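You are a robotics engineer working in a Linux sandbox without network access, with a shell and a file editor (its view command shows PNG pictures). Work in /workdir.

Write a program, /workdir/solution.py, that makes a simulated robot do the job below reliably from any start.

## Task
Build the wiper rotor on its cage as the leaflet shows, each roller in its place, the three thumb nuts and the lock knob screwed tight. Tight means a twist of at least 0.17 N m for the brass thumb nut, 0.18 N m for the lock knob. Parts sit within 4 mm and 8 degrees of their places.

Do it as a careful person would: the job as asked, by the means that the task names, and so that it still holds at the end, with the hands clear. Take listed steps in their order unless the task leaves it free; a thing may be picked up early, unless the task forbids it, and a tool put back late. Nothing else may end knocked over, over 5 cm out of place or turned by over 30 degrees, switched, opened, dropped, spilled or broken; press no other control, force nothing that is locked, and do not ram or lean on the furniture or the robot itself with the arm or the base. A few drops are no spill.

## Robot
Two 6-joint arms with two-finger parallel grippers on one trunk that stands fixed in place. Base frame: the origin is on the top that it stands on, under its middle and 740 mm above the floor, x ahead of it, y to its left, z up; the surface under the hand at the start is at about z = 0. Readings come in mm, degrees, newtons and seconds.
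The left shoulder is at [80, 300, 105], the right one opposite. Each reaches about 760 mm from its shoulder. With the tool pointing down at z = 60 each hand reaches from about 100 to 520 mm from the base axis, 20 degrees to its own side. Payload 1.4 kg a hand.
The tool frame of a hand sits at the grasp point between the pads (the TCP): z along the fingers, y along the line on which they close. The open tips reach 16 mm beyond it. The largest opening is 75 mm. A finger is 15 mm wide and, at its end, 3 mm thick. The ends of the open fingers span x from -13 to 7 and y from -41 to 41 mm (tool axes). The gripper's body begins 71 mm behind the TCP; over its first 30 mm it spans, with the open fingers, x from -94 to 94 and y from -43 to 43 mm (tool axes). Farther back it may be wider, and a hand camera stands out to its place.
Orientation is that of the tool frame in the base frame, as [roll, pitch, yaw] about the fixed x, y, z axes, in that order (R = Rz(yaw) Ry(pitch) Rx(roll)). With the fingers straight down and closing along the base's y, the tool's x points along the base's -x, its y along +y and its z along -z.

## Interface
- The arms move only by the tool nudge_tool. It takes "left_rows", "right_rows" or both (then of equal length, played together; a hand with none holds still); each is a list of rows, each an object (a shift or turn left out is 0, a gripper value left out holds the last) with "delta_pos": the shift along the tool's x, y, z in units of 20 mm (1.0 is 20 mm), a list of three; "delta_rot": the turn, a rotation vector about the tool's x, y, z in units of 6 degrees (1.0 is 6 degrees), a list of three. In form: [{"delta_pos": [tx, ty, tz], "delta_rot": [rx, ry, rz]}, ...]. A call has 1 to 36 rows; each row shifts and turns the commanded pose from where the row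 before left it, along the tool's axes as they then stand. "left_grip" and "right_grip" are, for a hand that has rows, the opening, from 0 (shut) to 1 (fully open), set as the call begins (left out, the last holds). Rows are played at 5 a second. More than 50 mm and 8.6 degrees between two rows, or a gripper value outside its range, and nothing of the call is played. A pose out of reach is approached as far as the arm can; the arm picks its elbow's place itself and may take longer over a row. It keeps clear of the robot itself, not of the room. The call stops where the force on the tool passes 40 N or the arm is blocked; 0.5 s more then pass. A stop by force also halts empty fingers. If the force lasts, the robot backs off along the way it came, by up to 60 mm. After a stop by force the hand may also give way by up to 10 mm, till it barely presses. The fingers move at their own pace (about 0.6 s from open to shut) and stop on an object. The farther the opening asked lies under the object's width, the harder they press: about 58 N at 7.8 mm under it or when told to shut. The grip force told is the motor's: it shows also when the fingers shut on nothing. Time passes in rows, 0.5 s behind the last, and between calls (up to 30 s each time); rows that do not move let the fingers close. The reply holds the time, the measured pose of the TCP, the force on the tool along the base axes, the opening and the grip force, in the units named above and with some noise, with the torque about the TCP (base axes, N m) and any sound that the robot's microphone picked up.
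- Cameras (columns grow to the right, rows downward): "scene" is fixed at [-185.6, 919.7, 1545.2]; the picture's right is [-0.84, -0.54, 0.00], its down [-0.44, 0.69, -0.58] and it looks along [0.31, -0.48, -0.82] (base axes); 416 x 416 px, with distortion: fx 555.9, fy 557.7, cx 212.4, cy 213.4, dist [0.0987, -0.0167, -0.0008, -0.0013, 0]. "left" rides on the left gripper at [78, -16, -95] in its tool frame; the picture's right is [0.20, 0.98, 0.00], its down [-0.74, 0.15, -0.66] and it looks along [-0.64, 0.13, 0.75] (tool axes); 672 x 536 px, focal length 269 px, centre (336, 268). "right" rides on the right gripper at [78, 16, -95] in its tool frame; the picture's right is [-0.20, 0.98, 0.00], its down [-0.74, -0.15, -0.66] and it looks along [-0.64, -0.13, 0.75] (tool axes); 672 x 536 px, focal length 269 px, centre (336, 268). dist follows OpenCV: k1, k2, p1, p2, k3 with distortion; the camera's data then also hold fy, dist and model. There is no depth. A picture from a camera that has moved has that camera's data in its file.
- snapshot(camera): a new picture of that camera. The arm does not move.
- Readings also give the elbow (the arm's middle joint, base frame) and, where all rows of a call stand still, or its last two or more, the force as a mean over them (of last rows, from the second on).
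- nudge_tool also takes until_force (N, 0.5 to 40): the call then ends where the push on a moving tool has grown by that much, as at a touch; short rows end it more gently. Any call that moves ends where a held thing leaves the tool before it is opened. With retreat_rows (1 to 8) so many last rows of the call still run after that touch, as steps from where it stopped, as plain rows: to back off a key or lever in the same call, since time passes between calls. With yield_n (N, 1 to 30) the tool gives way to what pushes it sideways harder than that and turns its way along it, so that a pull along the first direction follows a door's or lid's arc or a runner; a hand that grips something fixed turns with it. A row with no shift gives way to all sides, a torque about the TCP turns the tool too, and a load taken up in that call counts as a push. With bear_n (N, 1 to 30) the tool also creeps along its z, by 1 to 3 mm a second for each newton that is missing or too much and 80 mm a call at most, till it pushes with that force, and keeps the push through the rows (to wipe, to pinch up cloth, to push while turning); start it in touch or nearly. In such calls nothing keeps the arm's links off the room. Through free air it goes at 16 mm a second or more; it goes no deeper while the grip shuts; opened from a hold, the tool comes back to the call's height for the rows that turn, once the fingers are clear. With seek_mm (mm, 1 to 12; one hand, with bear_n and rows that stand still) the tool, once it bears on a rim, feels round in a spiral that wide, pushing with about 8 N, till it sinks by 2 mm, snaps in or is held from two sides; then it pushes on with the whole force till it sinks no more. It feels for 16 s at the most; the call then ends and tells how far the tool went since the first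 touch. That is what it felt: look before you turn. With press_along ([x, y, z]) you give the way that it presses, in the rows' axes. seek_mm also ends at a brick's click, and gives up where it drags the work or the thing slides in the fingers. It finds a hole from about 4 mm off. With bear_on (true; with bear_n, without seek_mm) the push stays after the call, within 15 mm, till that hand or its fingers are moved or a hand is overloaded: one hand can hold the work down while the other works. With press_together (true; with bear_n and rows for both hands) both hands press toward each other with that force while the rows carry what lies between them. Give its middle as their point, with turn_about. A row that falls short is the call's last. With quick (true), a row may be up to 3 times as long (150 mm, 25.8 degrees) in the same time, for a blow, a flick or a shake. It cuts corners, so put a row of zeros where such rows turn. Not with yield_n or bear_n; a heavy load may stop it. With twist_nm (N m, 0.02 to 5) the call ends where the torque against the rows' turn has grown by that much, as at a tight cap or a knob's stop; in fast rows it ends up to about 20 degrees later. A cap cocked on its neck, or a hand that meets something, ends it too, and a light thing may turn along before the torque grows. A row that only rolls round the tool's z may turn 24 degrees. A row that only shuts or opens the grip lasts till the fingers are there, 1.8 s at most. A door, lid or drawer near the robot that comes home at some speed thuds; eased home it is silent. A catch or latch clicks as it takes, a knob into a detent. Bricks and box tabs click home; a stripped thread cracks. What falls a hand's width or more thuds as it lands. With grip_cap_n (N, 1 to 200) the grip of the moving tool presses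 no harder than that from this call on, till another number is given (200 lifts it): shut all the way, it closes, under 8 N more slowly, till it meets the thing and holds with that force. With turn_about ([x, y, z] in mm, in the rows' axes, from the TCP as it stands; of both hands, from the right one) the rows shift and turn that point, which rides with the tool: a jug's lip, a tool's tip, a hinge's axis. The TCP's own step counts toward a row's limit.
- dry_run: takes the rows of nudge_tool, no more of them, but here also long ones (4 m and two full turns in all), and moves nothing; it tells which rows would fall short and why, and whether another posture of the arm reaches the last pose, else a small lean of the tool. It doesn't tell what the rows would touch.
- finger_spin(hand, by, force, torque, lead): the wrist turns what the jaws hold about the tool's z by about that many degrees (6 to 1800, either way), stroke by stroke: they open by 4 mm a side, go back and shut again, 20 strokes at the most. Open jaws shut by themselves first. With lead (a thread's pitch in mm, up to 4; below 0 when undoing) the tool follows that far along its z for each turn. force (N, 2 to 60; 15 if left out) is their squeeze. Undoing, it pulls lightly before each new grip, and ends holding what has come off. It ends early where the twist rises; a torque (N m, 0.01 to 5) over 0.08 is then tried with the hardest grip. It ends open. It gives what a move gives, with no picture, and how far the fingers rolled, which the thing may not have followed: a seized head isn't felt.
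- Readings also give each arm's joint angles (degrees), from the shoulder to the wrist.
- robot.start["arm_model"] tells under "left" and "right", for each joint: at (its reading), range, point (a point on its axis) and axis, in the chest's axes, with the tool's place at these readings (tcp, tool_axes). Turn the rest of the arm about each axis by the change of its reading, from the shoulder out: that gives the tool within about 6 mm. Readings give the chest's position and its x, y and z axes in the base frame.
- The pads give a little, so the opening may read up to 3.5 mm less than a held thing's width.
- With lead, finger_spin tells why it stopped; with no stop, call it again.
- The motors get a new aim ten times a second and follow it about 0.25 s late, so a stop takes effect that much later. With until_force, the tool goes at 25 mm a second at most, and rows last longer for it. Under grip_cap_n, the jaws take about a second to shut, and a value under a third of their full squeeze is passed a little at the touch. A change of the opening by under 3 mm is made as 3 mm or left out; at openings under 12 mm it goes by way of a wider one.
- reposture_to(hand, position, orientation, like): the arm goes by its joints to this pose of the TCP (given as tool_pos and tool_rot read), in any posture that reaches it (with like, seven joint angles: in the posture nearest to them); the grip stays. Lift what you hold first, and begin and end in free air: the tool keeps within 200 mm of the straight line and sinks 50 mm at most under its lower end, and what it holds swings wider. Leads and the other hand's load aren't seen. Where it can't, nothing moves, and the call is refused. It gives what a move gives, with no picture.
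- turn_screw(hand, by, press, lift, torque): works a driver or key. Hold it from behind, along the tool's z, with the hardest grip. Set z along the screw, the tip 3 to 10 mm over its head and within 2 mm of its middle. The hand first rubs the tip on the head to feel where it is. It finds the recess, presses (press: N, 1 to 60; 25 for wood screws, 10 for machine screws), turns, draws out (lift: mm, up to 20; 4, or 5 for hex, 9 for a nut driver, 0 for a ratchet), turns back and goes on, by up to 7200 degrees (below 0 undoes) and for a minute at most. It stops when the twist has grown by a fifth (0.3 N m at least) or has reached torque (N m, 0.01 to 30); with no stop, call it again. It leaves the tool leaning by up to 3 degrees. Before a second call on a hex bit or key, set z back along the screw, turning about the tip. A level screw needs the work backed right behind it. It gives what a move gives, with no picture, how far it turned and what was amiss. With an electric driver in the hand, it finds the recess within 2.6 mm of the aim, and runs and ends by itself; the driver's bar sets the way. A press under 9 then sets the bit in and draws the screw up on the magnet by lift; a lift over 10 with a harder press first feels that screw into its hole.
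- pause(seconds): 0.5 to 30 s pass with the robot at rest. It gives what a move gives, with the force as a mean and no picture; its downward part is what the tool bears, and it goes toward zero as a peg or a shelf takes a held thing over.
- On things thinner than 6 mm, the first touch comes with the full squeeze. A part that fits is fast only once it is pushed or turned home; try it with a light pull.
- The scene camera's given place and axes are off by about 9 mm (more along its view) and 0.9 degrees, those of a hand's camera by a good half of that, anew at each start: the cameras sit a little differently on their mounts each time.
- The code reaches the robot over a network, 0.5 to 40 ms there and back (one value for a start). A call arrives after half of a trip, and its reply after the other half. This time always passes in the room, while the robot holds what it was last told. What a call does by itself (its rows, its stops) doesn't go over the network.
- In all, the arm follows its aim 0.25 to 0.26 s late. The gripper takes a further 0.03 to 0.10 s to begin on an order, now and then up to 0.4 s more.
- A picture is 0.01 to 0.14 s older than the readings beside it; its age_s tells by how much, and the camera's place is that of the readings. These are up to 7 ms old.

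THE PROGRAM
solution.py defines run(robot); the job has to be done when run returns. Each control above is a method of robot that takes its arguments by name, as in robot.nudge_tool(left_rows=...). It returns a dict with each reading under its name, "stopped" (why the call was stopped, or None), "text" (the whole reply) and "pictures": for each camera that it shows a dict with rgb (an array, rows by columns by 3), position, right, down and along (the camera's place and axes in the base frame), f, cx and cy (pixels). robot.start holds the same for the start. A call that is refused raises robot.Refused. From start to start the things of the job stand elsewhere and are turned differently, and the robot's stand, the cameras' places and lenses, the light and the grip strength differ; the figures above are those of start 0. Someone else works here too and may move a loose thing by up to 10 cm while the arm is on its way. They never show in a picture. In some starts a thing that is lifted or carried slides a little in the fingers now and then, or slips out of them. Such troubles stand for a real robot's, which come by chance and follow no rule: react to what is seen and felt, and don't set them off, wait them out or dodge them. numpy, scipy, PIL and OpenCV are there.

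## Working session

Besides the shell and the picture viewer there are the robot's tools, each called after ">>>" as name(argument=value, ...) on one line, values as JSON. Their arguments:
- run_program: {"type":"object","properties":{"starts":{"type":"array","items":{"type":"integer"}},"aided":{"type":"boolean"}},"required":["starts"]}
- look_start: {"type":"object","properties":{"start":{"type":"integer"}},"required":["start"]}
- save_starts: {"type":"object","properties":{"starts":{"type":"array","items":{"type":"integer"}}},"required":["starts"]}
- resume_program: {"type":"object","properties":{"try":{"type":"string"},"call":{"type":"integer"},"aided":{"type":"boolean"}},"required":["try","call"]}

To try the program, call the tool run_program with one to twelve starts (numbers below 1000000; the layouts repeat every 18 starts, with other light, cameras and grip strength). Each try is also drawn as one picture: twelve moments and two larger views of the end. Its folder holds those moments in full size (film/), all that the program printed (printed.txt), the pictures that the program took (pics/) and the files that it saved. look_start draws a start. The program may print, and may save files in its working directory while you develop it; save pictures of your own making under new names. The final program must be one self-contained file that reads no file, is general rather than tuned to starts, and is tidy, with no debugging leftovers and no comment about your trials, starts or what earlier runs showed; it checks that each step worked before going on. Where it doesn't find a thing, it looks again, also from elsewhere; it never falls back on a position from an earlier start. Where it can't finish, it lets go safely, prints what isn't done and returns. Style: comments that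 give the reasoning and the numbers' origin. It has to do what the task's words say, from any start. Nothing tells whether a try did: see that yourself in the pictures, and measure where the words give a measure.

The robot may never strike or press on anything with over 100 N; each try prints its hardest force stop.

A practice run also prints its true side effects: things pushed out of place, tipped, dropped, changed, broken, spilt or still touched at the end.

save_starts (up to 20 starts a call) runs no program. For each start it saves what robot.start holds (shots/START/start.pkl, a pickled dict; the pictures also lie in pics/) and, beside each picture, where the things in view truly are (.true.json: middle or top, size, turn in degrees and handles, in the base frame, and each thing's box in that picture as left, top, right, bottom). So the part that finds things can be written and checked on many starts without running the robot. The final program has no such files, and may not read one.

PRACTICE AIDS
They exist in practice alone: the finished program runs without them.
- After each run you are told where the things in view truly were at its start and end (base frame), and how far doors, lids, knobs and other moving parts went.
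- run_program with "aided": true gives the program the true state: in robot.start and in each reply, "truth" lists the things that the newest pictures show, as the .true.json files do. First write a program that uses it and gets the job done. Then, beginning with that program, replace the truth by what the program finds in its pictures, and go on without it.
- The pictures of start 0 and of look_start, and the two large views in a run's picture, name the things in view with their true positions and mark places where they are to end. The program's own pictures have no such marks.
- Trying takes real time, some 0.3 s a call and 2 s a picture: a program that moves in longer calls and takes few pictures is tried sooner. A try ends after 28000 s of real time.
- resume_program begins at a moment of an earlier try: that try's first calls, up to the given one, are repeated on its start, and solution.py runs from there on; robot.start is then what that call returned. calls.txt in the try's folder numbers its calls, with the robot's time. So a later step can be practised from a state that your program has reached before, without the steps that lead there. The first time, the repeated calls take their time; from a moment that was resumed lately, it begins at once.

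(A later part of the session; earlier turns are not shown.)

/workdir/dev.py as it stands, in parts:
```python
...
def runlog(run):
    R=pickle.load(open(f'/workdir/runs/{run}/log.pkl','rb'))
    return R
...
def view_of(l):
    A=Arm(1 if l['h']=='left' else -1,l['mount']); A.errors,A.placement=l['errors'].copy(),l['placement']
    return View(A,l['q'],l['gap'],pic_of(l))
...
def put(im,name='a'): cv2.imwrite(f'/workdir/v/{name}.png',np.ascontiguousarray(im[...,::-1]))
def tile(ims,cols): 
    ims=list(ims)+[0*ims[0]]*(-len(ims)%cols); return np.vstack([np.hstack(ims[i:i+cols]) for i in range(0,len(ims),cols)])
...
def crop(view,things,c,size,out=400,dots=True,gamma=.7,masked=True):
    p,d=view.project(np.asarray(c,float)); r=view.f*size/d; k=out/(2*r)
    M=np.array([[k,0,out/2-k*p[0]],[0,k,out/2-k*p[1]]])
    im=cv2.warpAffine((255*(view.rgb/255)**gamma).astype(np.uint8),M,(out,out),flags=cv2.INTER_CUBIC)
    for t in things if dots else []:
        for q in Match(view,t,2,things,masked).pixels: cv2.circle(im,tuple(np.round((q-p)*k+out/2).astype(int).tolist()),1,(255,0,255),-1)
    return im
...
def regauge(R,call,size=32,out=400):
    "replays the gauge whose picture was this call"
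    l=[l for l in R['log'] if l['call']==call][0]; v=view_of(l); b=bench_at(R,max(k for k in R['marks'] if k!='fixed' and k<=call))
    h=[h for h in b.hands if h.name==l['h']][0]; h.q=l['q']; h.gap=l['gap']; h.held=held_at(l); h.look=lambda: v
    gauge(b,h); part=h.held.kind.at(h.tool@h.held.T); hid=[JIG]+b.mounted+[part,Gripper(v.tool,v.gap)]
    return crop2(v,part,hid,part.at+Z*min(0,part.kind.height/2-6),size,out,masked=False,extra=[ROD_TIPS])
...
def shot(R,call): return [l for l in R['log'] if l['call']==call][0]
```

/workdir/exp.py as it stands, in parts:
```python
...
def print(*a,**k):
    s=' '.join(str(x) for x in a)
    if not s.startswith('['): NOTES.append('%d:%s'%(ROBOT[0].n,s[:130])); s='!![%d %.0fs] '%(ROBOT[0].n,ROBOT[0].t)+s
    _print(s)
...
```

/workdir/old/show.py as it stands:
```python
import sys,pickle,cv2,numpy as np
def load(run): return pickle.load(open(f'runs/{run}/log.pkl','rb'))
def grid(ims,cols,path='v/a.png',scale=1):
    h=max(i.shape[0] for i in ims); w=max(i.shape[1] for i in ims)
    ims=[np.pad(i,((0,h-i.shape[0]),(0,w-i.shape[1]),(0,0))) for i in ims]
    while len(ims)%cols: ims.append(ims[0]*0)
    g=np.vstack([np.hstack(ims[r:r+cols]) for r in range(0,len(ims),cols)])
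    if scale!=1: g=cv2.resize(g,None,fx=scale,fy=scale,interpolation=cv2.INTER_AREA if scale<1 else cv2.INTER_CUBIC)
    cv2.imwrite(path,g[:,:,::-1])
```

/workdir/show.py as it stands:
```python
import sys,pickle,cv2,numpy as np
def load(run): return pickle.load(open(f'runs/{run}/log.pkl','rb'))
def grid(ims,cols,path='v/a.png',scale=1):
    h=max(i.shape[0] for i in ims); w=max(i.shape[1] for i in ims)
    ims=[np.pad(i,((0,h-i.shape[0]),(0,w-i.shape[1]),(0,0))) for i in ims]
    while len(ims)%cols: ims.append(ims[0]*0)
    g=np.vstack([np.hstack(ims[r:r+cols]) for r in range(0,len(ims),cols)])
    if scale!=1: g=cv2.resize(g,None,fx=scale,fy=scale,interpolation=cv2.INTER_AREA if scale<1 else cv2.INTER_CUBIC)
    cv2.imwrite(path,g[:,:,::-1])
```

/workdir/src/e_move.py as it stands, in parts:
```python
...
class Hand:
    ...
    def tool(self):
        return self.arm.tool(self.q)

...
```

View /workdir/v/a.png

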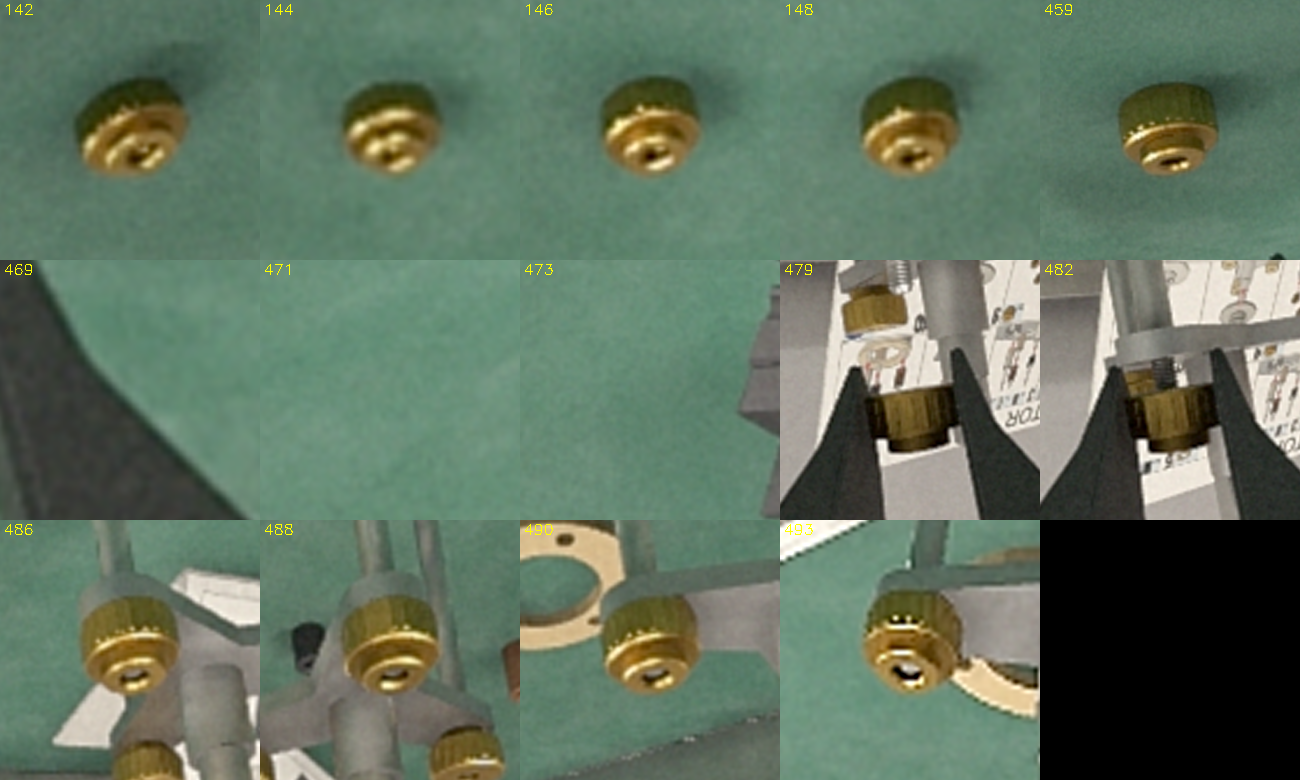

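```bash
cd /workdir; export OMP_NUM_THREADS=1; cat > t5.py <<'E'
from dev import *
R=runlog('031_start63'); ims=[]
for c in (91,98,102,115,161,166,170,179,182,190):
    l=shot(R,c); v=view_of(l); im=regauge(R,c,26,300); cv2.putText(im,str(c),(3,14),0,.5,(255,255,0),1); ims.append(im)
    print(c,[(t['centre'],t['tilt']) for t in l['truth'] if 'nut' in t['name'] and t['centre'][2]>100])
put(tile(ims,5))
E
python3 t5.py
```

```text
gauge 0.7795815277099609 0.7795815277099609 [ 0.04 -0.03  1.27  0.23 -0.15 -0.  ] [ 0.49 -0.24 -0.57  0.02  0.02  0.07]
91 []
gauge 0.56 0.7634803771972656 [-0.76 -0.02  5.16  2.28 23.25 -0.98] [ 0.45 -0.47 -0.83 -0.   -0.04  0.07]
98 []
gauge 0.5758438110351562 0.5758438110351562 [ 0.09  0.06  1.33  0.27 -0.06  0.  ] [ 0.13 -0.29 -0.95  0.1  -0.14 -0.  ]
102 []
gauge 0.5881839752197265 0.5881839752197265 [-0.03  0.02  0.3   0.74  0.36 -0.01] [ 0.34 -0.26 -0.9   0.08 -0.16  0.03]
115 []
gauge 0.9432175500052316 0.9432175500052316 [-0.22 -0.23  1.18  0.23 -0.43  0.  ] [ 0.69  0.47 -0.3  -0.12  0.09  0.03]
161 []
gauge 0.514189453125 0.7334114955021784 [ 2.02  0.14  4.49  0.33 23.19 -0.22] [ 0.13  0.58 -0.31 -0.09  0.02 -0.03]
166 []
gauge 0.6298462794377253 0.6298462794377253 [-0.   -0.03 -2.52 -0.28  1.87 -0.02] [ 0.22  0.15 -0.88 -0.23 -0.07  0.  ]
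170 []
gauge 0.0 0.0 [0. 0. 0. 0. 0. 0.] [-0.32  0.4   0.09 -0.2   0.12  0.18]Traceback (most recent call last):
  File "/workdir/t5.py", line 4, in <module>
    l=shot(R,c); v=view_of(l); im=regauge(R,c,26,300); cv2.putText(im,str(c),(3,14),0,.5,(255,255,0),1); ims.append(im)
                                  ~~~~~~~^^^^^^^^^^^^
  File "/workdir/dev.py", line 129, in regauge
    gauge(b,h); part=h.held.kind.at(h.tool@h.held.T); hid=[JIG]+b.mounted+[part,Gripper(v.tool,v.gap)]
    ~~~~~^^^^^
  File "/workdir/src/j_bench.py", line 196, in gauge
    raise Failed("it does not show between the fingers as it should")
dev.Failed: it does not show between the fingers as it should
```

```bash
cd /workdir; export OMP_NUM_THREADS=1; cat > t5.py <<'E'
from dev import *
import dev; dev.LOG_=lambda *a:None
R=runlog('031_start63'); ims=[]
for c in (91,98,102,115,161,166,170,179,182,190):
    l=shot(R,c); v=view_of(l)
    try: im=regauge(R,c,26,300)
    except Failed: im=crop(v,[],(v.tool@l['held'][1])[:3,3],26,300)
    cv2.putText(im,str(c),(3,14),0,.5,(255,255,0),1); ims.append(im[::-1,::-1])
put(tile(ims,5))
E
python3 t5.py
```

```text
(no output)
```

View /workdir/v/a.png

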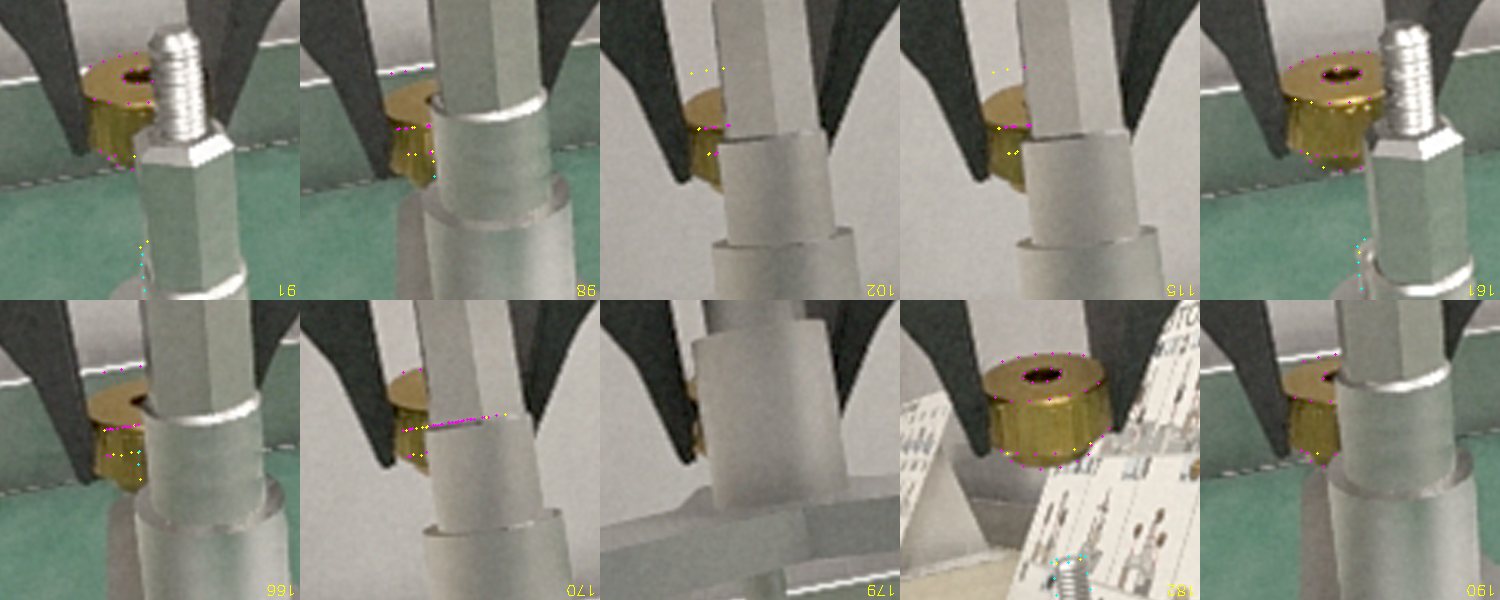

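```bash
cd /workdir && ls && wc -l src/*.py && cat build.py ed.py
```

```text
build.py
cases.py
dev.py
drill.py
drill2.py
dry.py
e.py
ed.py
ex.sh
exp.py
exp2.py
fake.py
finds.py
fit2.py
fitself.py
flips.py
fmt.py
hooks.py
inject.py
late.py
lib0.py
lk.py
old
picks.py
pics
plan_all.py
rep.py
runs
shots
show.py
solution.py
src
start0
state.py
t1.py
t2.py
t3.py
t4.py
t5.py
t6.py
t7.py
v
   105 src/a_head.py
   110 src/b_arm.py
   304 src/c_see.py
   161 src/d_models.py
   333 src/e_move.py
    91 src/f_calib.py
   113 src/g_survey.py
   312 src/h_find.py
   191 src/i_plan.py
   237 src/j_bench.py
   410 src/k_work.py
   112 src/l_run.py
  2479 total
import glob,sys
s=''.join(open(f).read() for f in sorted(glob.glob('/workdir/src/*.py')))
s=s.rstrip()+'\n'
for f in sys.argv[1:]: s+='\n\n'+open(f).read()
compile(s,'solution.py','exec'); open('/workdir/solution.py','w').write(s); print(len(s.split('\n')),'lines')

import symtable,builtins,ast,re
top=symtable.symtable(s,'s','exec'); known={x.get_name() for x in top.get_symbols() if x.is_assigned() or x.is_imported() or x.is_namespace()}|set(dir(builtins))
def walk(t):
    for x in t.get_symbols():
        if x.is_global() and x.is_referenced() and x.get_name() not in known: print('UNDEFINED',x.get_name(),'in',t.get_name())
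    for c in t.get_children(): walk(c)
walk(top)
if len(sys.argv)==1:
    for n in ast.walk(ast.parse(s)):
        if isinstance(n,(ast.FunctionDef,ast.ClassDef)) and len(re.findall(r'\b'+n.name+r'\b',s))<2 and n.name not in('run','__init__'): print('UNUSED',n.name)
def sub(f,a,b,n=1):
    p='/workdir/'+(f if '.' in f else [x for x in __import__('glob').glob('src/*.py') if x.startswith('src/'+f)][0]); s=open(p).read()
    assert s.count(a)>=1,('missing',f,a)
    assert n==0 or s.count(a)==n,('count',s.count(a),f,a)
    open(p,'w').write(s.replace(a,b))
def block(f,start,end,new):
    "replaces from the line that begins with start up to (not including) end"
    p='/workdir/'+[x for x in __import__('glob').glob('src/*.py') if x.startswith('src/'+f)][0]; s=open(p).read()
    assert s.count(start)==1,('start',s.count(start),start)
    i=s.index(start); j=s.index(end,i+len(start)) if end else len(s)
    open(p,'w').write(s[:i]+new+s[j:])
```

```bash
cd /workdir && cat src/k_work.py
```

```text
# ---------------------------------------------------------------- taking parts and setting them down

# The wrist cannot point the fingers straight down as high as the rods' tips, so parts are mounted with leaning
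# fingers.  At the table they can lean from about 40 degrees back to 45 forward.
MOUNTING_PITCHES = (30, 24, 36, 42, 50, 55, 60)


class Way:
    """Which hand takes which part, and how (the tool's pose in the part's frame); where it goes, if onto the table."""

    def __init__(self, rating, hand, part, grip, landing=None):
        self.rating, self.hand, self.part, self.grip, self.landing = rating, hand, part, grip, landing


def direct_way(bench, step, parts):
    """The best way in which one hand can take one of the parts and mount it, or None."""
    ways, period = [], step.kind.period or 15
    for hand in bench.hands:
        everything = bench.obstacles(hand, planning=True)
        near = [bench.obstacles(hand, part, planning=True) for part in parts]
        for pitch in MOUNTING_PITCHES:
            placings = {}
            for part, obstacles in zip(parts, near):
                # A part that lies is taken with the fingers leant back, and stands up as they lean forward.
                table_pitch = pitch - part.tilt * (not part.upright)
                for rating, grip in pick_options(hand, part, table_pitch, obstacles) if table_pitch > -42 else []:
                    top_grip = from_above(step.kind, grip)
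                    # Grips that differ by whole periods of the part are mounted alike.
                    alike = round(heading(top_grip[:3, 1])) % period, round(top_grip[2, 2], 1), round(top_grip[2, 3])
                    if alike not in placings:
                        placings[alike] = top_grip[2, 2] < 0 and place_option(hand, top_grip, step, everything)
                    if placings[alike]:
                        rating += placings[alike][0] - abs(pitch - 30) / 3 + (hand is bench.active)
                        ways.append(Way(rating, hand, part, grip))
            if any(way.hand is hand and way.rating > -4 for way in ways):
                break
    # What stands near the jig should go first, as the growing rotor will be in the way.
    return max(ways, key=lambda way: way.rating + max(160 - np.linalg.norm(way.part.middle[:2]), 0) / 5, default=None)


def free_spots(bench, kind, hands):
    """Places on the table for a part, with room for the fingers, that lie well for the hands; the best first."""
    x, y = np.mgrid[190:480:20, -560:561:20].reshape(2, -1)
    spots = apply(bench.base, np.c_[x, y, 0 * x])
    points = np.vstack(bench.fixed + [surface(part, 8) for part in bench.loose])
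    free = cKDTree(points[:, :2]).query(spots[:, :2])[0] - kind.size
    # An arm is most at ease about 330 mm from its shoulder.
    shoulders = [apply(hand.arm.foot(), hand.arm.shoulder) * [1, 1, 0] for hand in hands]
    awkward = np.max([abs(np.linalg.norm(spots - shoulder, axis=1) - 330) for shoulder in shoulders], axis=0)
    chosen = []
    for i in np.argsort(awkward / 3 - np.minimum(free, 75)):
        if free[i] > 12 and len(chosen) < 10 and all(np.linalg.norm(spots[i] - spot) > 40 for spot in chosen):
            chosen.append(spots[i])
    return chosen


def landing_pitches(kind, grip, tilt):
    """The fingers' pitches at which a part in this grip can be let go so that it settles with the tilt.

    Each comes with the pitch at which it would have just that tilt.  The less it has to rock the better.
    """
    if by_its_ends(grip):
        return [(pitch, pitch) for pitch in (30, 0) if tilt == 90]
    axis = tool_turn(0, 0) @ grip[2, :3]
    lean = heading([axis[2], axis[0]])
    exact = {round(wrap(lean - sign * tilt, 180 if kind.either_way else 360), 1) for sign in (1, -1)}
    pairs = [(pitch - math.copysign(share * kind.catch, pitch), pitch) for share in (0, 0.4, 0.7, 1) for pitch in exact]
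    return [pair for pair in pairs if (-70 if kind is DISC else -45) < pair[0] < 70]


def landing(bench, hand, kind, grip, tilt, spot, obstacles):
    """The part as it is best let go over the spot and as it will then rest, or None."""
    def part_at(bearing, pitch, fall=0):
        return kind.resting(spot + Z * fall, tool_turn(bearing, pitch) @ grip[:3, :3].T)

    # The disc cannot be turned over by halves, as it does not stand on its rim.  To take it past that, the fingers
    # have to lean so far that the gripper would touch the table, so it is let go from a little higher up.
    for fall, (pitch, exact) in itertools.product((0, 15, 25, 35) if kind is DISC else [0], landing_pitches(kind, grip, tilt)):
        rated = [(rate_on_table(hand, part_at(bearing, pitch, fall), grip, obstacles), bearing) for bearing in range(0, 360, 15)]
        # At the best bearing, what lies would lie to the arm just as awkwardly as before; so chance has a say.
        best = max([(rating + bench.chance.normal(0, 8 * (tilt > 0)), bearing) for rating, bearing in rated if rating is not None], default=None)
        if best:
            return part_at(best[1], pitch, fall), part_at(best[1], exact)
    return None


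def table_picks(bench, parts):
    """The best ways to take one of the parts, for each hand and pitch; the best first."""
    picks = []
    for cramped, nudge in ((False, 0), (True, 0), (True, 7)):
        for hand, part in itertools.product(bench.hands, parts):
            obstacles = bench.obstacles(hand, part, planning=True)
            obstacles.nudge = nudge
            for pitch in range(-40, 61, 5) if cramped or not part.upright else range(-40, 46, 10):
                options = sorted(pick_options(hand, part, pitch, obstacles, cramped), key=lambda pair: -pair[0])
                picks += [Way(rating - abs(pitch - 30) / 8 - nudge, hand, part, grip) for rating, grip in options[:1 if part.upright else 2]]
        if any(way.rating > -8 for way in picks):
            break
    return sorted(picks, key=lambda way: -way.rating)


def prospect(bench, step, part):
    """How well a part would lie there: by the way to mount it or, failing that, by whether it could be turned nearer upright."""
    way = direct_way(bench, step, [part])
    if way is not None:
        return max(way.rating, -35)
    lower_tilts = [tilt for tilt in part.kind.tilts if tilt < part.tilt - 20]
    if part.upright or any(landing_pitches(part.kind, way.grip, tilt) for way in table_picks(bench, [part]) for tilt in lower_tilts):
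        return -40 - round(part.tilt / 20)
    return -60


def relays(bench, step, parts):
    """Ways to move one of the parts to another spot, rated by how it would lie there; those that set it upright first."""
    kind, picks = step.kind, table_picks(bench, parts)
    nearest = min(bench.hands, key=lambda hand: np.linalg.norm(apply(hand.arm.foot(), hand.arm.shoulder)))
    for tilt in kind.tilts:
        able = [way for way in picks if tilt < way.part.tilt + 20 and landing_pitches(kind, way.grip, tilt)]
        # A part that is to be righted is taken with the pitch that leaves least for the way down.
        able.sort(key=lambda way: max(abs(landing_pitches(kind, way.grip, tilt)[0][1]), 45))
        for way in [way for hand in bench.hands for way in [way for way in able if way.hand is hand][:2]]:
            obstacles = bench.obstacles(way.hand, way.part, planning=True)
            spots = free_spots(bench, kind, [way.hand, nearest]) + free_spots(bench, kind, [way.hand])
            landings = filter(None, (landing(bench, way.hand, kind, way.grip, tilt, spot, obstacles) for spot in spots))
            for release, settled in itertools.islice(landings, 4):
                yield Way(prospect(bench, step, settled), way.hand, way.part, way.grip, release)


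def best_way(bench, step, parts):
    """The way to mount one of the parts or, if there is none or only an awkward one, to move it first; else None."""
    best = direct_way(bench, step, parts)
    others = relays(bench, step, parts)
    # A rating under -16 means steep fingers and only a few mm of room, which is worth a detour for a part that lies.
    while best is None or best.rating < (-35 if best.part.upright else -16):
        way = next(others, None)
        if way is None:
            break
        if best is None or way.rating > best.rating + 5 * (best.landing is None):
            best = way
    return best


def look_closely(bench, hand, part):
    """Takes a picture of a loose part from just above it.  Returns the part as it shows there, and its likeness."""
    view, bench.views = hand.look(), []
    bench.loose.remove(part)
    others = [JIG] + bench.mounted + bench.loose
    spread = np.maximum(CLOSE_BY, [0, 0, 0, 2, 2, 0]) if part.kind.radius > 20 else CLOSE_BY
    share, seen = fit(part, around(part.T, 10, 2), [view], spread, others, reaches=(5, 4, 3, 2, 2))
    score = likeness(share, seen, [view])
    LOG_("pick fit", part.kind.name, share, score, between(part.T, seen.T))
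    if score < 0.5:
        bench.doubted.append(part)
        raise Failed("it is no longer where it was")
    over = other_way_up(seen, [view], others)
    bench.loose.append(over or seen)
    if over:
        raise Failed("it is the other way up than was thought")
    return seen, score


def pick(bench, way):
    """Looks at a part from close above, takes it and lifts it."""
    hand, part, grip = way.hand, way.part, way.grip
    rise, spare = Z * hover_for(part), Z * spare_of(part, grip)
    hover, low = (hand.posture(shifted(part.T @ grip, by)) for by in (rise, spare))
    bench.go(hand, hover, opening_for(part, grip), then=[low])
    # Unless this works, the next try will come from another side.
    hand.refused.append(hover)
    seen, score = look_closely(bench, hand, part)
    T = seen.T @ grip
    hand.settle(hand.posture(shifted(T, rise)))
    # Beside its own feet the robot may not let the fingers go all the way down.
    descents = filter(None, (hand.line_rows(shifted(T, share * spare), 7) for share in (0, 0.4, 0.7, 1)))
    rows = next(filter(hand.allowed, descents), None)
    if rows is None:
        raise Blocked("seen from close by, it is out of reach in this way")
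    bench.loose.remove(seen)
    why = hand.play(rows) or hand.play(hand.still(4), 0)
    LOG_("shut", hand.gap, between(T, hand.tool)[:3], hand.force, why)
    # The pads give, so the gap reads up to 3.5 mm less than the part's width.
    if why or not -5.5 < hand.gap - width_of(part, grip) < 4.5:
        bench.doubted += [part] * (score < 0.7)
        hand.grip(opening_for(part, grip))
        hand.line(shifted(T, rise), 9)
        raise Failed("the fingers missed it")
    hand.refused = [q for q in hand.refused if q is not hover]
    # The fingers have pushed the part to the middle between them.
    in_hand = inv(hand.tool) @ seen.T
    hand.held = part.kind.at(shifted(in_hand, -Y * apply(in_hand, grip[:3, 3])[1]))
    hand.line(shifted(hand.goal, rise), 9)


def set_down(bench, hand, part):
    """Puts the held part on the table in the pose of "part", and lifts the open fingers away."""
    grip, rise = inv(hand.held.T), Z * hover_for(part)
    T = part.T @ grip
    bench.go(hand, hand.posture(shifted(T, rise)), then=[hand.posture(T)])
    # The command goes 2 mm too low, so that the part surely touches.
    hand.line(shifted(T, -Z * 2), 5)
    LOG_("set down", part.kind.at(hand.tool @ hand.held.T).heights(), hand.force)
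    hand.held = None
    hand.grip(hand.gap + 13)
    hand.line(shifted(T, rise), 7)


def put_away(bench, hand):
    """Sets the held part down on a free spot, upright if it can."""
    kind, grip, obstacles = hand.held.kind, inv(hand.held.T), bench.obstacles(hand, planning=True)
    for tilt in kind.tilts:
        for spot in free_spots(bench, kind, [hand]):
            found = landing(bench, hand, kind, grip, tilt, spot, obstacles)
            if found:
                return set_down(bench, hand, found[0])
    raise Failed(f"there is no place to set the {kind.name} down")


# ---------------------------------------------------------------- putting parts on


def held_height(hand):
    return (hand.tool @ hand.held.T)[2, 3]


def stir(hand, step, turn, radius):
    """Presses the part lightly on the ledge that it has caught on, and circles it till its bore finds the way.

    The arm yields by a millimetre to each newton, so a command 5 mm too low presses with 5 N.  What has to
    fit in its turn as well is rocked to and fro meanwhile.
    """
    z, grip = held_height(hand) - 5, inv(hand.held.T)
    rock = {RING: 1.5, SPIDER: 1.5, COUPLING: 2 * radius}.get(step.kind, 0)
    shares = np.r_[np.linspace(0.3, 1, 14), 1, 1, 0.8, 0.5, 0, 0]
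    hand.move([hand.posture(shifted(step.at_height(z, turn + rock * share * math.sin(0.7 * i)), polar(radius * share, 50 * i)) @ grip)
               for i, share in enumerate(shares)])


def lower(bench, hand, step, turn):
    """Takes the held part down over the tip and each ledge.  Returns whether it went all the way."""
    grip = inv(hand.held.T)
    lowest = lowest_height(hand, grip, step, turn, bench.obstacles(hand))
    for ledge in step.ledges:
        goal = max(ledge - 12, lowest - 5)
        for radius in (3, 5, 7, None):
            hand.line(step.at_height(goal, turn) @ grip, 4)
            LOG_("lower", goal - ledge, between(step.at_height(ledge, turn), hand.tool @ hand.held.T), hand.force)
            if held_height(hand) < ledge - 3.2:
                break
            if radius is None:
                return False
            stir(hand, step, turn, radius)
    if step.threaded:
        # Its 5 mm of lead-in are too little to go by the readings of so soft an arm.
        gauge(bench, hand)
        LOG_("on the stud", between(step.at_height(step.rest, turn), hand.tool @ hand.held.T))
        return held_height(hand) < step.rest + LEAD_IN / 2
    if goal > lowest - 2:
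        hand.line(step.at_height(lowest - 2 * (lowest == step.rest), turn) @ grip, 9)
    LOG_("lowest", held_height(hand) - lowest, lowest - step.rest, hand.force)
    return True


def withdraw(bench, hand, step):
    """Lets go and lifts the fingers clear of the tip and of the part."""
    hand.held, bench.pending = None, step.kind.at(step.at_height(step.rest))
    hand.grip(release_for(step.kind))
    T, top = hand.goal, max(step.entry, step.rest + step.kind.height)
    for height in (28, 22, 16, 0, -20):
        rows = hand.line_rows(shifted(T, Z * max(top + height - T[2, 3], 10)), 14)
        if rows and hand.allowed(rows):
            return hand.move(rows)


def bring_over(bench, hand, step):
    """Brings the held part to just above its tip, upright as measured.  Returns the turn that it has there."""
    for _ in range(4):
        option = place_option(hand, inv(hand.held.T), step, bench.obstacles(hand, planning=True))
        if option is None:
            break
        over, down = (hand.posture(step.at_height(z, option[1]) @ inv(hand.held.T)) for z in (step.entry + ABOVE, step.entry))
        try:
            bench.go(hand, over, then=[down])
        except Blocked:
            continue
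        moved = gauge(bench, hand)
        q = hand.arm.solve(step.at_height(step.entry + 8, option[1]) @ inv(hand.held.T), 1)
        # If it has slid or swivelled much, the hand has to go to a new posture and measure again.
        if q is not None and np.linalg.norm(moved[:3]) < 5 and np.linalg.norm(moved[3:]) < 4:
            for _ in range(3):
                if np.linalg.norm(hand.settle(q)[:2]) < 1.2:
                    break
            return option[1]
    raise Failed("it sits badly in the hand")


def put_on(bench, hand, step):
    """Takes the held part down its rod or the shaft and lets it go."""
    step.begun = True
    hand.held.T = inv(from_above(step.kind, inv(hand.held.T)))
    for _ in range(4):
        turn = bring_over(bench, hand, step)
        over = step.at_height(step.entry + ABOVE, turn) @ inv(hand.held.T)
        try:
            if lower(bench, hand, step, turn):
                return withdraw(bench, hand, step)
        except Failed as trouble:
            print(f"While lowering {step.name}: {trouble}")
            if not hand.holds():
                return withdraw(bench, hand, step)
        hand.line(over, 6)
    raise Failed("it would not go on")


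# ---------------------------------------------------------------- screwing

# The task asks for 0.17 and 0.18 N m; the arm's friction adds up to 0.07 N m to a reading.
TIGHT = 0.25
# From the first thread to the seat, in degrees: about six turns of 1 mm.
RUN_DOWN = {NUT: 2140, KNOB: 2215}
# A seated nut goes on by some 30 degrees while the twist rises and the fingers begin to slip on it.  In a long
# stroke they would then wander off it, so the last strokes are short, and they add up to well over those 30 degrees.
SHORT_STROKE, OVERRUN = 24, 100


def widest_stroke(bench, step):
    """The hand, grip and range of turns that give the longest stroke round a nut or knob.

    The wrist's own roll is of no use, as the fingers lean; the whole hand swings about the stud.
    """
    best, turns = (0,), np.arange(-180, 180, 4)
    for hand in bench.hands:
        obstacles = bench.obstacles(hand, bench.pending, planning=True)
        for pitch in (16, 20, 30, 42, 55):
            grip = grip_at(Z * (step.kind.reach + 1.5), tool_turn(0, pitch))
            free = [all(rate_column(hand, step.at_height(step.bottom, turn) @ grip, (0, step.rest - step.bottom + 1), gap, obstacles, 2.5)
                        is not None for gap in (step.kind.width - 1.5, release_for(step.kind))) for turn in turns]
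            for stretch, in ndimage.find_objects(ndimage.label(free)[0]):
                low, high = turns[stretch][[0, -1]]
                hover = hand.arm.solve(step.at_height(step.rest + 16, (low + high) / 2) @ grip)
                rating = min(high - low, 140) - abs(pitch - 30) / 3
                if hover is not None and rating > best[0] and all(span(hover, q) > 50 for q in hand.refused):
                    best = (rating, hand, grip, low, high)
    if best[0] < 12:
        raise Failed("no hand can turn it")
    return best[1:]


def twist_about(hand, point):
    """The clockwise twist that the hand puts on an upright axis through the point, N m."""
    to_world = hand.arm.foot()[:3, :3]
    return (to_world @ hand.torque + np.cross((hand.tool[:3, 3] - point) / 1000, to_world @ hand.force))[2]


def screw(bench, step, part, left):
    """Turns a nut or knob clockwise, stroke by stroke, by the degrees that are left to its seat, and on till it is tight.

    Returns whether it has withstood the twist that counts as tight in three strokes.
    """
    hand, grip, low, high = widest_stroke(bench, step)
    middle, z, opening = (low + high) / 2, part.at[2], release_for(step.kind)
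    LOG_("stroke", hand.name, low, high, angle(grip[:3, 2], -Z), left)

    def arc(start, end):
        turns = np.linspace(start, end, int(abs(end - start) / 8) + 2)
        return [hand.posture(step.at_height(z, middle + turn) @ grip) for turn in np.r_[start, turns]]

    def turn_now():
        return wrap(heading((inv(step.seat) @ hand.tool @ inv(grip))[:3, 0]) - middle)

    def long_stroke(half):
        return "torque" in (hand.play(arc(half, -half), 0, twist_nm=TIGHT) or "")

    def short_stroke(half):
        # The twist is greatest just before the fingers slip, so the hand goes in four steps and feels it after each.
        twists, turns = [], np.linspace(half, -half, 5)
        for start, end in zip(turns, turns[1:]):
            hand.move(arc(start, end), 0)
            twists.append(twist_about(hand, part.at))
        LOG_("twists", np.array(twists), hand.reply[hand.name + "_grip_force"])
        return max(twists) > TIGHT

    bench.go(hand, hand.posture(step.at_height(max(z, step.rest - 2) + 16, middle) @ grip), opening + 4)
    felt = 0
    try:
        hand.line(step.at_height(z, middle) @ grip, 5)
        hand.lag = np.zeros(6)
        while left > -(OVERRUN if felt >= 3 else 4 * OVERRUN):
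            near_seat = felt or left < 45
            half = (SHORT_STROKE if near_seat else np.clip(left - 20, SHORT_STROKE, high - low)) / 2
            hand.move(arc(turn_now(), half), opening)
            # Over many strokes the command could drift off the stud; booking half of each miss keeps it there.
            hand.aim = (hand.aim + hand.q) / 2
            resisted = short_stroke(half) if near_seat else long_stroke(half)
            if not hand.holds():
                raise Failed("the fingers lost it")
            turned = max(half - turn_now(), 10)
            left, z = left - turned, max(step.bottom, min(z, part.at[2] - 1) - turned / 360)
            if resisted:
                felt += 1
                # The seat is not where the count has it if it is first felt later, or three times in a row sooner.
                left = 0 if felt == (1 if left < 0 else 3) else left
            elif left > 45:
                felt = 0
            STROKE_(hand, step, None, turned, left, felt)
        return felt >= 3
    finally:
        hand.move(arc(turn_now(), 0), opening)
        hand.line(step.at_height(step.rest + 14, middle) @ grip, 6)
```

```bash
cd /workdir && cat src/j_bench.py src/l_run.py
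```

```text
# ---------------------------------------------------------------- the bench: what lies where


class Bench:
    """The two hands and what is known of the things on the table."""

    def __init__(self, robot):
        self.hands = [Hand(robot, "left"), Hand(robot, "right")]
        self.active = self.hands[0]  # the hand that is at work; the other one is parked
        self.base, self.ground, self.fixed, self.loose, self.mounted = None, None, [], [], []
        self.overlooked = []  # the kinds of the parts that the survey did not find
        self.pending = None  # the part that was last let go over its place, till it is seen to be there
        self.doubted = []  # parts that were not there when a hand came for them
        self.views = []  # the pictures taken since a hand last came for a part
        self.chance = np.random.default_rng(0)

    def other(self, hand):
        return self.hands[hand is self.hands[0]]

    def missing(self):
        """The kinds of the parts whose place is not known."""
        known = [part.kind for part in self.loose + self.mounted + [hand.held for hand in self.hands if hand.held]]
        return [kind for kind in KINDS for _ in range(kind.count - known.count(kind))]

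    def obstacles(self, hand, without=None, planning=False):
        """All that the hand has to avoid, but for one part.  In planning, the other arm counts as parked."""
        other = self.other(hand)
        points = self.fixed + [surface(part, 3.5) for part in self.loose + self.mounted + [self.pending]
                               if part is not None and part is not without]
        return Obstacles(points + [arm_points(other.arm, PARKED if planning else other.q, other.gap)])

    def table(self):
        return Patch(apply(self.base, [-150, -780, 0]), apply(self.base, [780, 780, 0]))

    def survey(self):
        """Calibrates both arms and finds the parts."""
        for hand in self.hands:
            raise_hand(hand)
        for hand in self.hands:
            hand.travel(PARKED, first_obstacles(hand, self.other(hand)))
        views = [view for hand in self.hands for view in look_round(hand, self.other(hand))]
        self.base = base_frame(self.hands)
        self.loose = find_parts(self.missing(), views, self.table(), [])
        if self.missing():
            for hand in self.hands:
                obstacles = first_obstacles(hand, self.other(hand))
                views += pictures_from(hand, sweep(SURVEY_SWINGS[:0:-1] - 14), obstacles, 0)
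                hand.travel(PARKED, obstacles)
            self.loose += find_parts(self.missing(), views, self.table(), self.loose)
        self.fixed = fixed_points(views, self.table(), self.base, self.loose)
        self.ground = ground_points(views, self.table(), self.loose)
        self.overlooked = self.missing()

    def park(self, hand):
        if span(hand.q, PARKED) > 30:
            hand.travel(PARKED, self.obstacles(hand))

    def go(self, hand, q, opening=None, then=()):
        """Takes a hand to a posture, with the other one parked."""
        self.park(self.other(hand))
        self.active = hand
        hand.travel(q, self.obstacles(hand), opening, then)

    def views_from(self, hand, postures):
        """Pictures from those of the postures that the hand can get to."""
        for q in postures:
            try:
                self.go(hand, q)
            except Blocked:
                continue
            self.views.append(hand.look())
            yield self.views[-1]

    def views_of(self, target):
        """Pictures of a point from up to three sides with the active hand, then with the other."""
        for hand in (self.active, self.other(self.active)):
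            obstacles, chosen = self.obstacles(hand, planning=True), []
            for q in sorted(looking_postures(hand.arm, target), key=lambda q: span(q, hand.q)):
                sight = target - hand.arm.camera(q)[:3, 3]
                # The fingers stay 90 mm high, above any part whose place is not known.
                if (len(chosen) < 3 and all(angle(sight, old) > 30 for _, old in chosen)
                        and hand.arm.tool(q)[2, 3] > 90 and obstacles.clearance(hand.arm, q, hand.gap) > 22):
                    chosen.append((q, sight))
            yield from self.views_from(hand, [q for q, _ in chosen])

    def open_cells(self, patch, anywhere):
        """The patch, with those cells marked on which a missing part may have come to lie."""
        relief, cells = self.fixed[0], np.dstack([patch.x, patch.y])

        def near(points):
            return cKDTree(points[:, :2]).query(cells, distance_upper_bound=6)[0] < 5

        tall = near(relief[relief[:, 2] > 20])
        low = near(relief) & ~tall
        patch.raised |= low
        if anywhere:
            # The leaflet's drawings look like parts, so even then what stands up and is wider than a part is left out.
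            patch.free = ~ndimage.binary_opening(tall, np.ones((19, 19)), border_value=1)
        else:
            # The rails of the ring's stand look like white rollers, and the floor like steel.
            patch.free, patch.rails = (near(self.ground) | low) & ~tall, low
        for part in self.loose + self.mounted:
            patch.free &= ~patch.near(part.middle, min(part.kind.radius, 15))
        return patch

    def forget_gone(self):
        """What falls may knock other parts over.  Those that the latest views show to be gone count as missing."""
        for part in list(self.loose):
            views = [view for view in good_views(part, self.views) if np.linalg.norm(view.eye - part.middle) < 480]
            if len(views) > 1:
                others = [JIG] + [other for other in self.mounted + self.loose if other is not part]
                share, seen = fit(part, around(part.T, 4, 2), views, CLOSE_BY, others)
                if likeness(share, seen, views) < 0.35:
                    LOG_("gone", part.kind.name, share, apply(inv(self.base), part.at))
                    self.loose.remove(part)

    def find_in(self, patch, anywhere=False):
        """Notes the missing parts that show on the patch in the latest views.  Returns whether all are known now."""
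        def find(kinds, patch):
            # What has twice turned out not to be there is likely something else.
            false = [part for part in self.doubted if sum(overlap(part, other) for other in self.doubted) > 1]
            return find_parts(kinds, self.views, self.open_cells(patch, anywhere), self.loose + self.mounted + false, fallen=True)

        self.forget_gone()
        for guess in find(self.missing(), patch):
            # From afar much may pass for a part, so each find has to stand the test of pictures taken near it.
            close = [view for view in self.views if np.linalg.norm(view.eye - guess.middle) < 300 and view.locate(guess.middle)[1]]
            found = [guess]
            if len(close) < 2 and list(itertools.islice(self.views_of(guess.middle), 2)):
                found = find([guess.kind], Patch(guess.middle - 90, guess.middle + 90))
            self.loose += found
            self.doubted += [] if found else [guess]
            for part in found:
                LOG_("found", part.kind.name, part.score, part.tilt, apply(inv(self.base), part.middle))
                if part.kind in self.overlooked and part.upright:
                    # The survey has taken it for a piece of the relief.
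                    self.overlooked.remove(part.kind)
                    self.fixed[0] = self.fixed[0][np.linalg.norm((self.fixed[0] - part.at)[:, :2], axis=1) > part.kind.radius + 12]
        return not self.missing()

    def search(self, near):
        """Looks for the missing parts: round a place, then all over the table."""
        for _ in self.views_of(near * [1, 1, 0]):
            if len(self.views) > 1 and self.find_in(Patch(near - 250, near + 250)):
                return
        for hand in (self.active, self.other(self.active)):
            if list(self.views_from(hand, sweep(SURVEY_SWINGS + self.chance.uniform(-14, 14)))) and self.find_in(self.table()):
                return
        if not self.find_in(self.table(), anywhere=True):
            self.doubted, self.views = [], []
            raise Lost("not to be found: " + ", ".join(kind.name for kind in self.missing()))

    def anchor(self, view, hiders):
        """Finds a picture's slack by the edges of the jig and the spider, so that it shows the tips just where they are."""
        index = np.arange(6)
        for reach in (6, 4, 3, 2):
            equations = Equations(6)
            equations.expect(index, -view.slack, 2 * SLACK)
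            for thing in [PLATE, ROD_TIPS] + [part for part in self.mounted if part.kind is SPIDER]:
                match = Match(view, thing, reach, [JIG] + self.mounted + hiders)
                equations.add_edges(index, -match.rows(view.eye), match)
            view.update(view.slack + equations.solve())


# How far a part may sit from where it was thought to be in the fingers (tool axes): they centre it between
# them, but it can slide along the pads and swivel about the line between them.
IN_HAND = np.array([1.5, 0.3, 1.5, 1, 2, 1])
SLID = np.array([6, 0.5, 6, 1.5, 15, 1.5])


def gauge(bench, hand):
    """Measures where the held part is relative to the jig.  Returns the twist by which it was not where it was thought.

    Its pose in the hand is then set so that the readings give that relation, which also takes up what the
    arm's calibration misses just here.
    """
    if not hand.holds():
        raise Failed("it has slipped out of the fingers")
    view, kind = hand.look(), hand.held.kind
    bench.anchor(view, [kind.at(view.tool @ hand.held.T)])
    guess, axes = kind.at(view.tool @ hand.held.T), view.tool[:3, :3]
    hiders = [JIG, Gripper(view.tool, view.gap)] + bench.mounted

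    def fitted(spread, slides, swivels):
        starts = [view.tool @ twisted(hand.held.T, np.array([x, 0, z, 0, swivel, 0]), Z * 8) for x, z in slides for swivel in swivels]
        return fit(guess, starts, [view], spread, hiders, axes, masked=False, reaches=(4, 3, 3, 2, 2))

    share, part = fitted(IN_HAND, grid(3, 1.5), [0])
    first = share
    if share < 0.65:
        wide = fitted(SLID, grid(12, 2), range(-24, 25, 6))
        if wide[0] > max(share + 0.2, 0.6):
            share, part = wide
    LOG_("gauge", first, share, between(guess.T, part.T), view.slack)
    if share < 0.3:
        raise Failed("it does not show between the fingers as it should")
    hand.held.T = inv(hand.tool) @ part.T
    return between(guess.T, part.T)


# The task allows 4 mm; the pictures give a part's height to about 1.5 mm.
SEATED = 3.0


def expected(bench, step, part):
    """Whether a hand has let go of the step's part over its place, and this is as low as it should have got."""
    return bench.pending is not None and part.at[2] < step.rest + SEATED


def on_rod_in(bench, view, step):
    """The step's part at the height where it best fits a picture, and its likeness there."""
    bench.anchor(view, [step.kind.at(step.at_height(step.rest))])
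    scored = []
    for z in np.r_[step.rest, step.bottom:step.entry + 2:2.5]:
        T = step.at_height(z)
        share, part = fit(step.kind.at(T), [T], [view], [0.3, 0.3, 1.5, 1, 1, 1], [JIG] + bench.mounted, reaches=(3, 2, 2))
        # The spider's round steps look rather like a disc, so what is not expected has to show more plainly.
        scored.append((likeness(share, part, [view]) - 0.18 * (not expected(bench, step, part)), part))
        if scored[0][0] > 0.8:
            break
    return max(scored, key=lambda pair: pair[0])


def seen_on_rod(bench, step):
    """The step's part as it shows on its rod or shaft, at whatever height; None if it is not there."""
    likely = []
    for view in itertools.islice(bench.views_of(step.at_height(step.rest + step.kind.height / 2)[:3, 3]), 4):
        score, part = on_rod_in(bench, view, step)
        LOG_("seen", score, part.at[2] - step.rest)
        if score > 0.65 and expected(bench, step, part):
            return part
        # Before the leaflet, a bare rod may pass for a white roller; but not from two sides at the same height.
        if score > 0.42:
            if any(abs(part.at[2] - other.at[2]) < 4 for _, other in likely):
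                return part
            likely.append((score, part))
    return next((part for score, part in likely if score > 0.5 and expected(bench, step, part)), None)
# ---------------------------------------------------------------- the job


def bring(bench, step):
    """Takes a part to its place, or one stage nearer to it."""
    parts = [part for part in bench.loose if part.kind is step.kind]
    parts = [part for part in parts if hung_up(part)] or parts
    if not parts:
        raise Failed("none is known to be on the table")
    way = best_way(bench, step, parts)
    if way is None:
        # They may have been seen wrongly, so they are looked for anew, and every posture gets another chance.
        bench.loose = [part for part in bench.loose if part not in parts]
        bench.doubted += parts
        for hand in bench.hands:
            hand.refused = []
        raise Failed("no hand can get at it")
    LOG_("way", way.hand.name, way.rating, angle((way.part.T @ way.grip)[:3, 2], -Z), way.part.tilt, apply(inv(bench.base), way.part.at),
         way.landing and (apply(inv(bench.base), way.landing.at), way.landing.tilt))
    pick(bench, way)
    if way.landing is None:
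        put_on(bench, way.hand, step)
    else:
        set_down(bench, way.hand, way.landing)


def free_hand(bench):
    hand = bench.active
    if hand.held is not None and hand.holds():
        put_away(bench, hand)
    hand.held = None


def take_stock(bench, step):
    """Finds out where the part has got to.  Returns it if it rests in its place."""
    free_hand(bench)
    near = bench.active.tool[:3, 3]
    bench.loose = [part for part in bench.loose if not hung_up(part)]
    part = seen_on_rod(bench, step) if step.begun and step.kind in bench.missing() else None
    if part is not None and part.at[2] < step.rest + SEATED:
        return part
    bench.pending = None
    if part is not None:
        print(f"{step.name} has hung up {part.at[2] - step.rest:.0f} mm too high")
        bench.loose.append(part)
    elif bench.missing():
        bench.search(near)
    return None


def mount(bench, step):
    """Gets a part to rest in its place, whatever happens to it on the way."""
    patience = 16
    while patience > 0:
        for action, cost in ((bring, 1), (take_stock, 0)):
            try:
                part = None if action is bring and (bench.active.held or bench.pending) else action(bench, step)
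            except Failed as trouble:
                print(f"Trouble with {step.name}: {trouble}")
                part, cost = None, {Blocked: 0.25, Lost: 4}.get(type(trouble), 1)
            if part is not None:
                return part
            patience -= cost
    raise Failed(f"{step.name} could not be mounted")


def tighten(bench, step, part):
    """Screws a nut or knob home, and looks whether it has gone down all the way."""
    left = RUN_DOWN[step.kind]
    for last in (False, False, False, False, True):
        try:
            tight = screw(bench, step, part, left)
        except Failed as trouble:
            print(f"Trouble in screwing {step.name}: {trouble}")
            tight = False
        part = seen_on_rod(bench, step)
        if part is None:
            bench.pending = None
            part, left = mount(bench, step), RUN_DOWN[step.kind]
        elif part.at[2] < step.bottom + SEATED and (tight or last):
            if not tight:
                print(f"Not sure that {step.name} is tight: the fingers slip before they feel it")
            return
        else:
            # A picture gives the height to half a turn or so; too few turns do less harm than too many.
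            left = max(part.at[2] - step.bottom - 0.5, 0) * 360
    raise Failed(f"{step.name} could not be screwed home")


def run(robot):
    bench, steps = Bench(robot), leaflet_steps()
    try:
        bench.survey()
        while steps:
            step = steps[0]
            BEGIN_(bench, step)
            for hand in bench.hands:
                hand.refused = []
            part = mount(bench, step)
            if step.threaded:
                tighten(bench, step, part)
            bench.mounted.append(step.kind.at(step.seat))
            bench.pending = None
            steps.pop(0)
    except Failed as trouble:
        print(f"Gave up: {trouble}.  Not done: " + "; ".join(step.name for step in steps))
    try:
        if bench.fixed:
            free_hand(bench)
            bench.park(bench.active)
    except Failed as trouble:
        print(f"The hands could not be cleared away: {trouble}")
```

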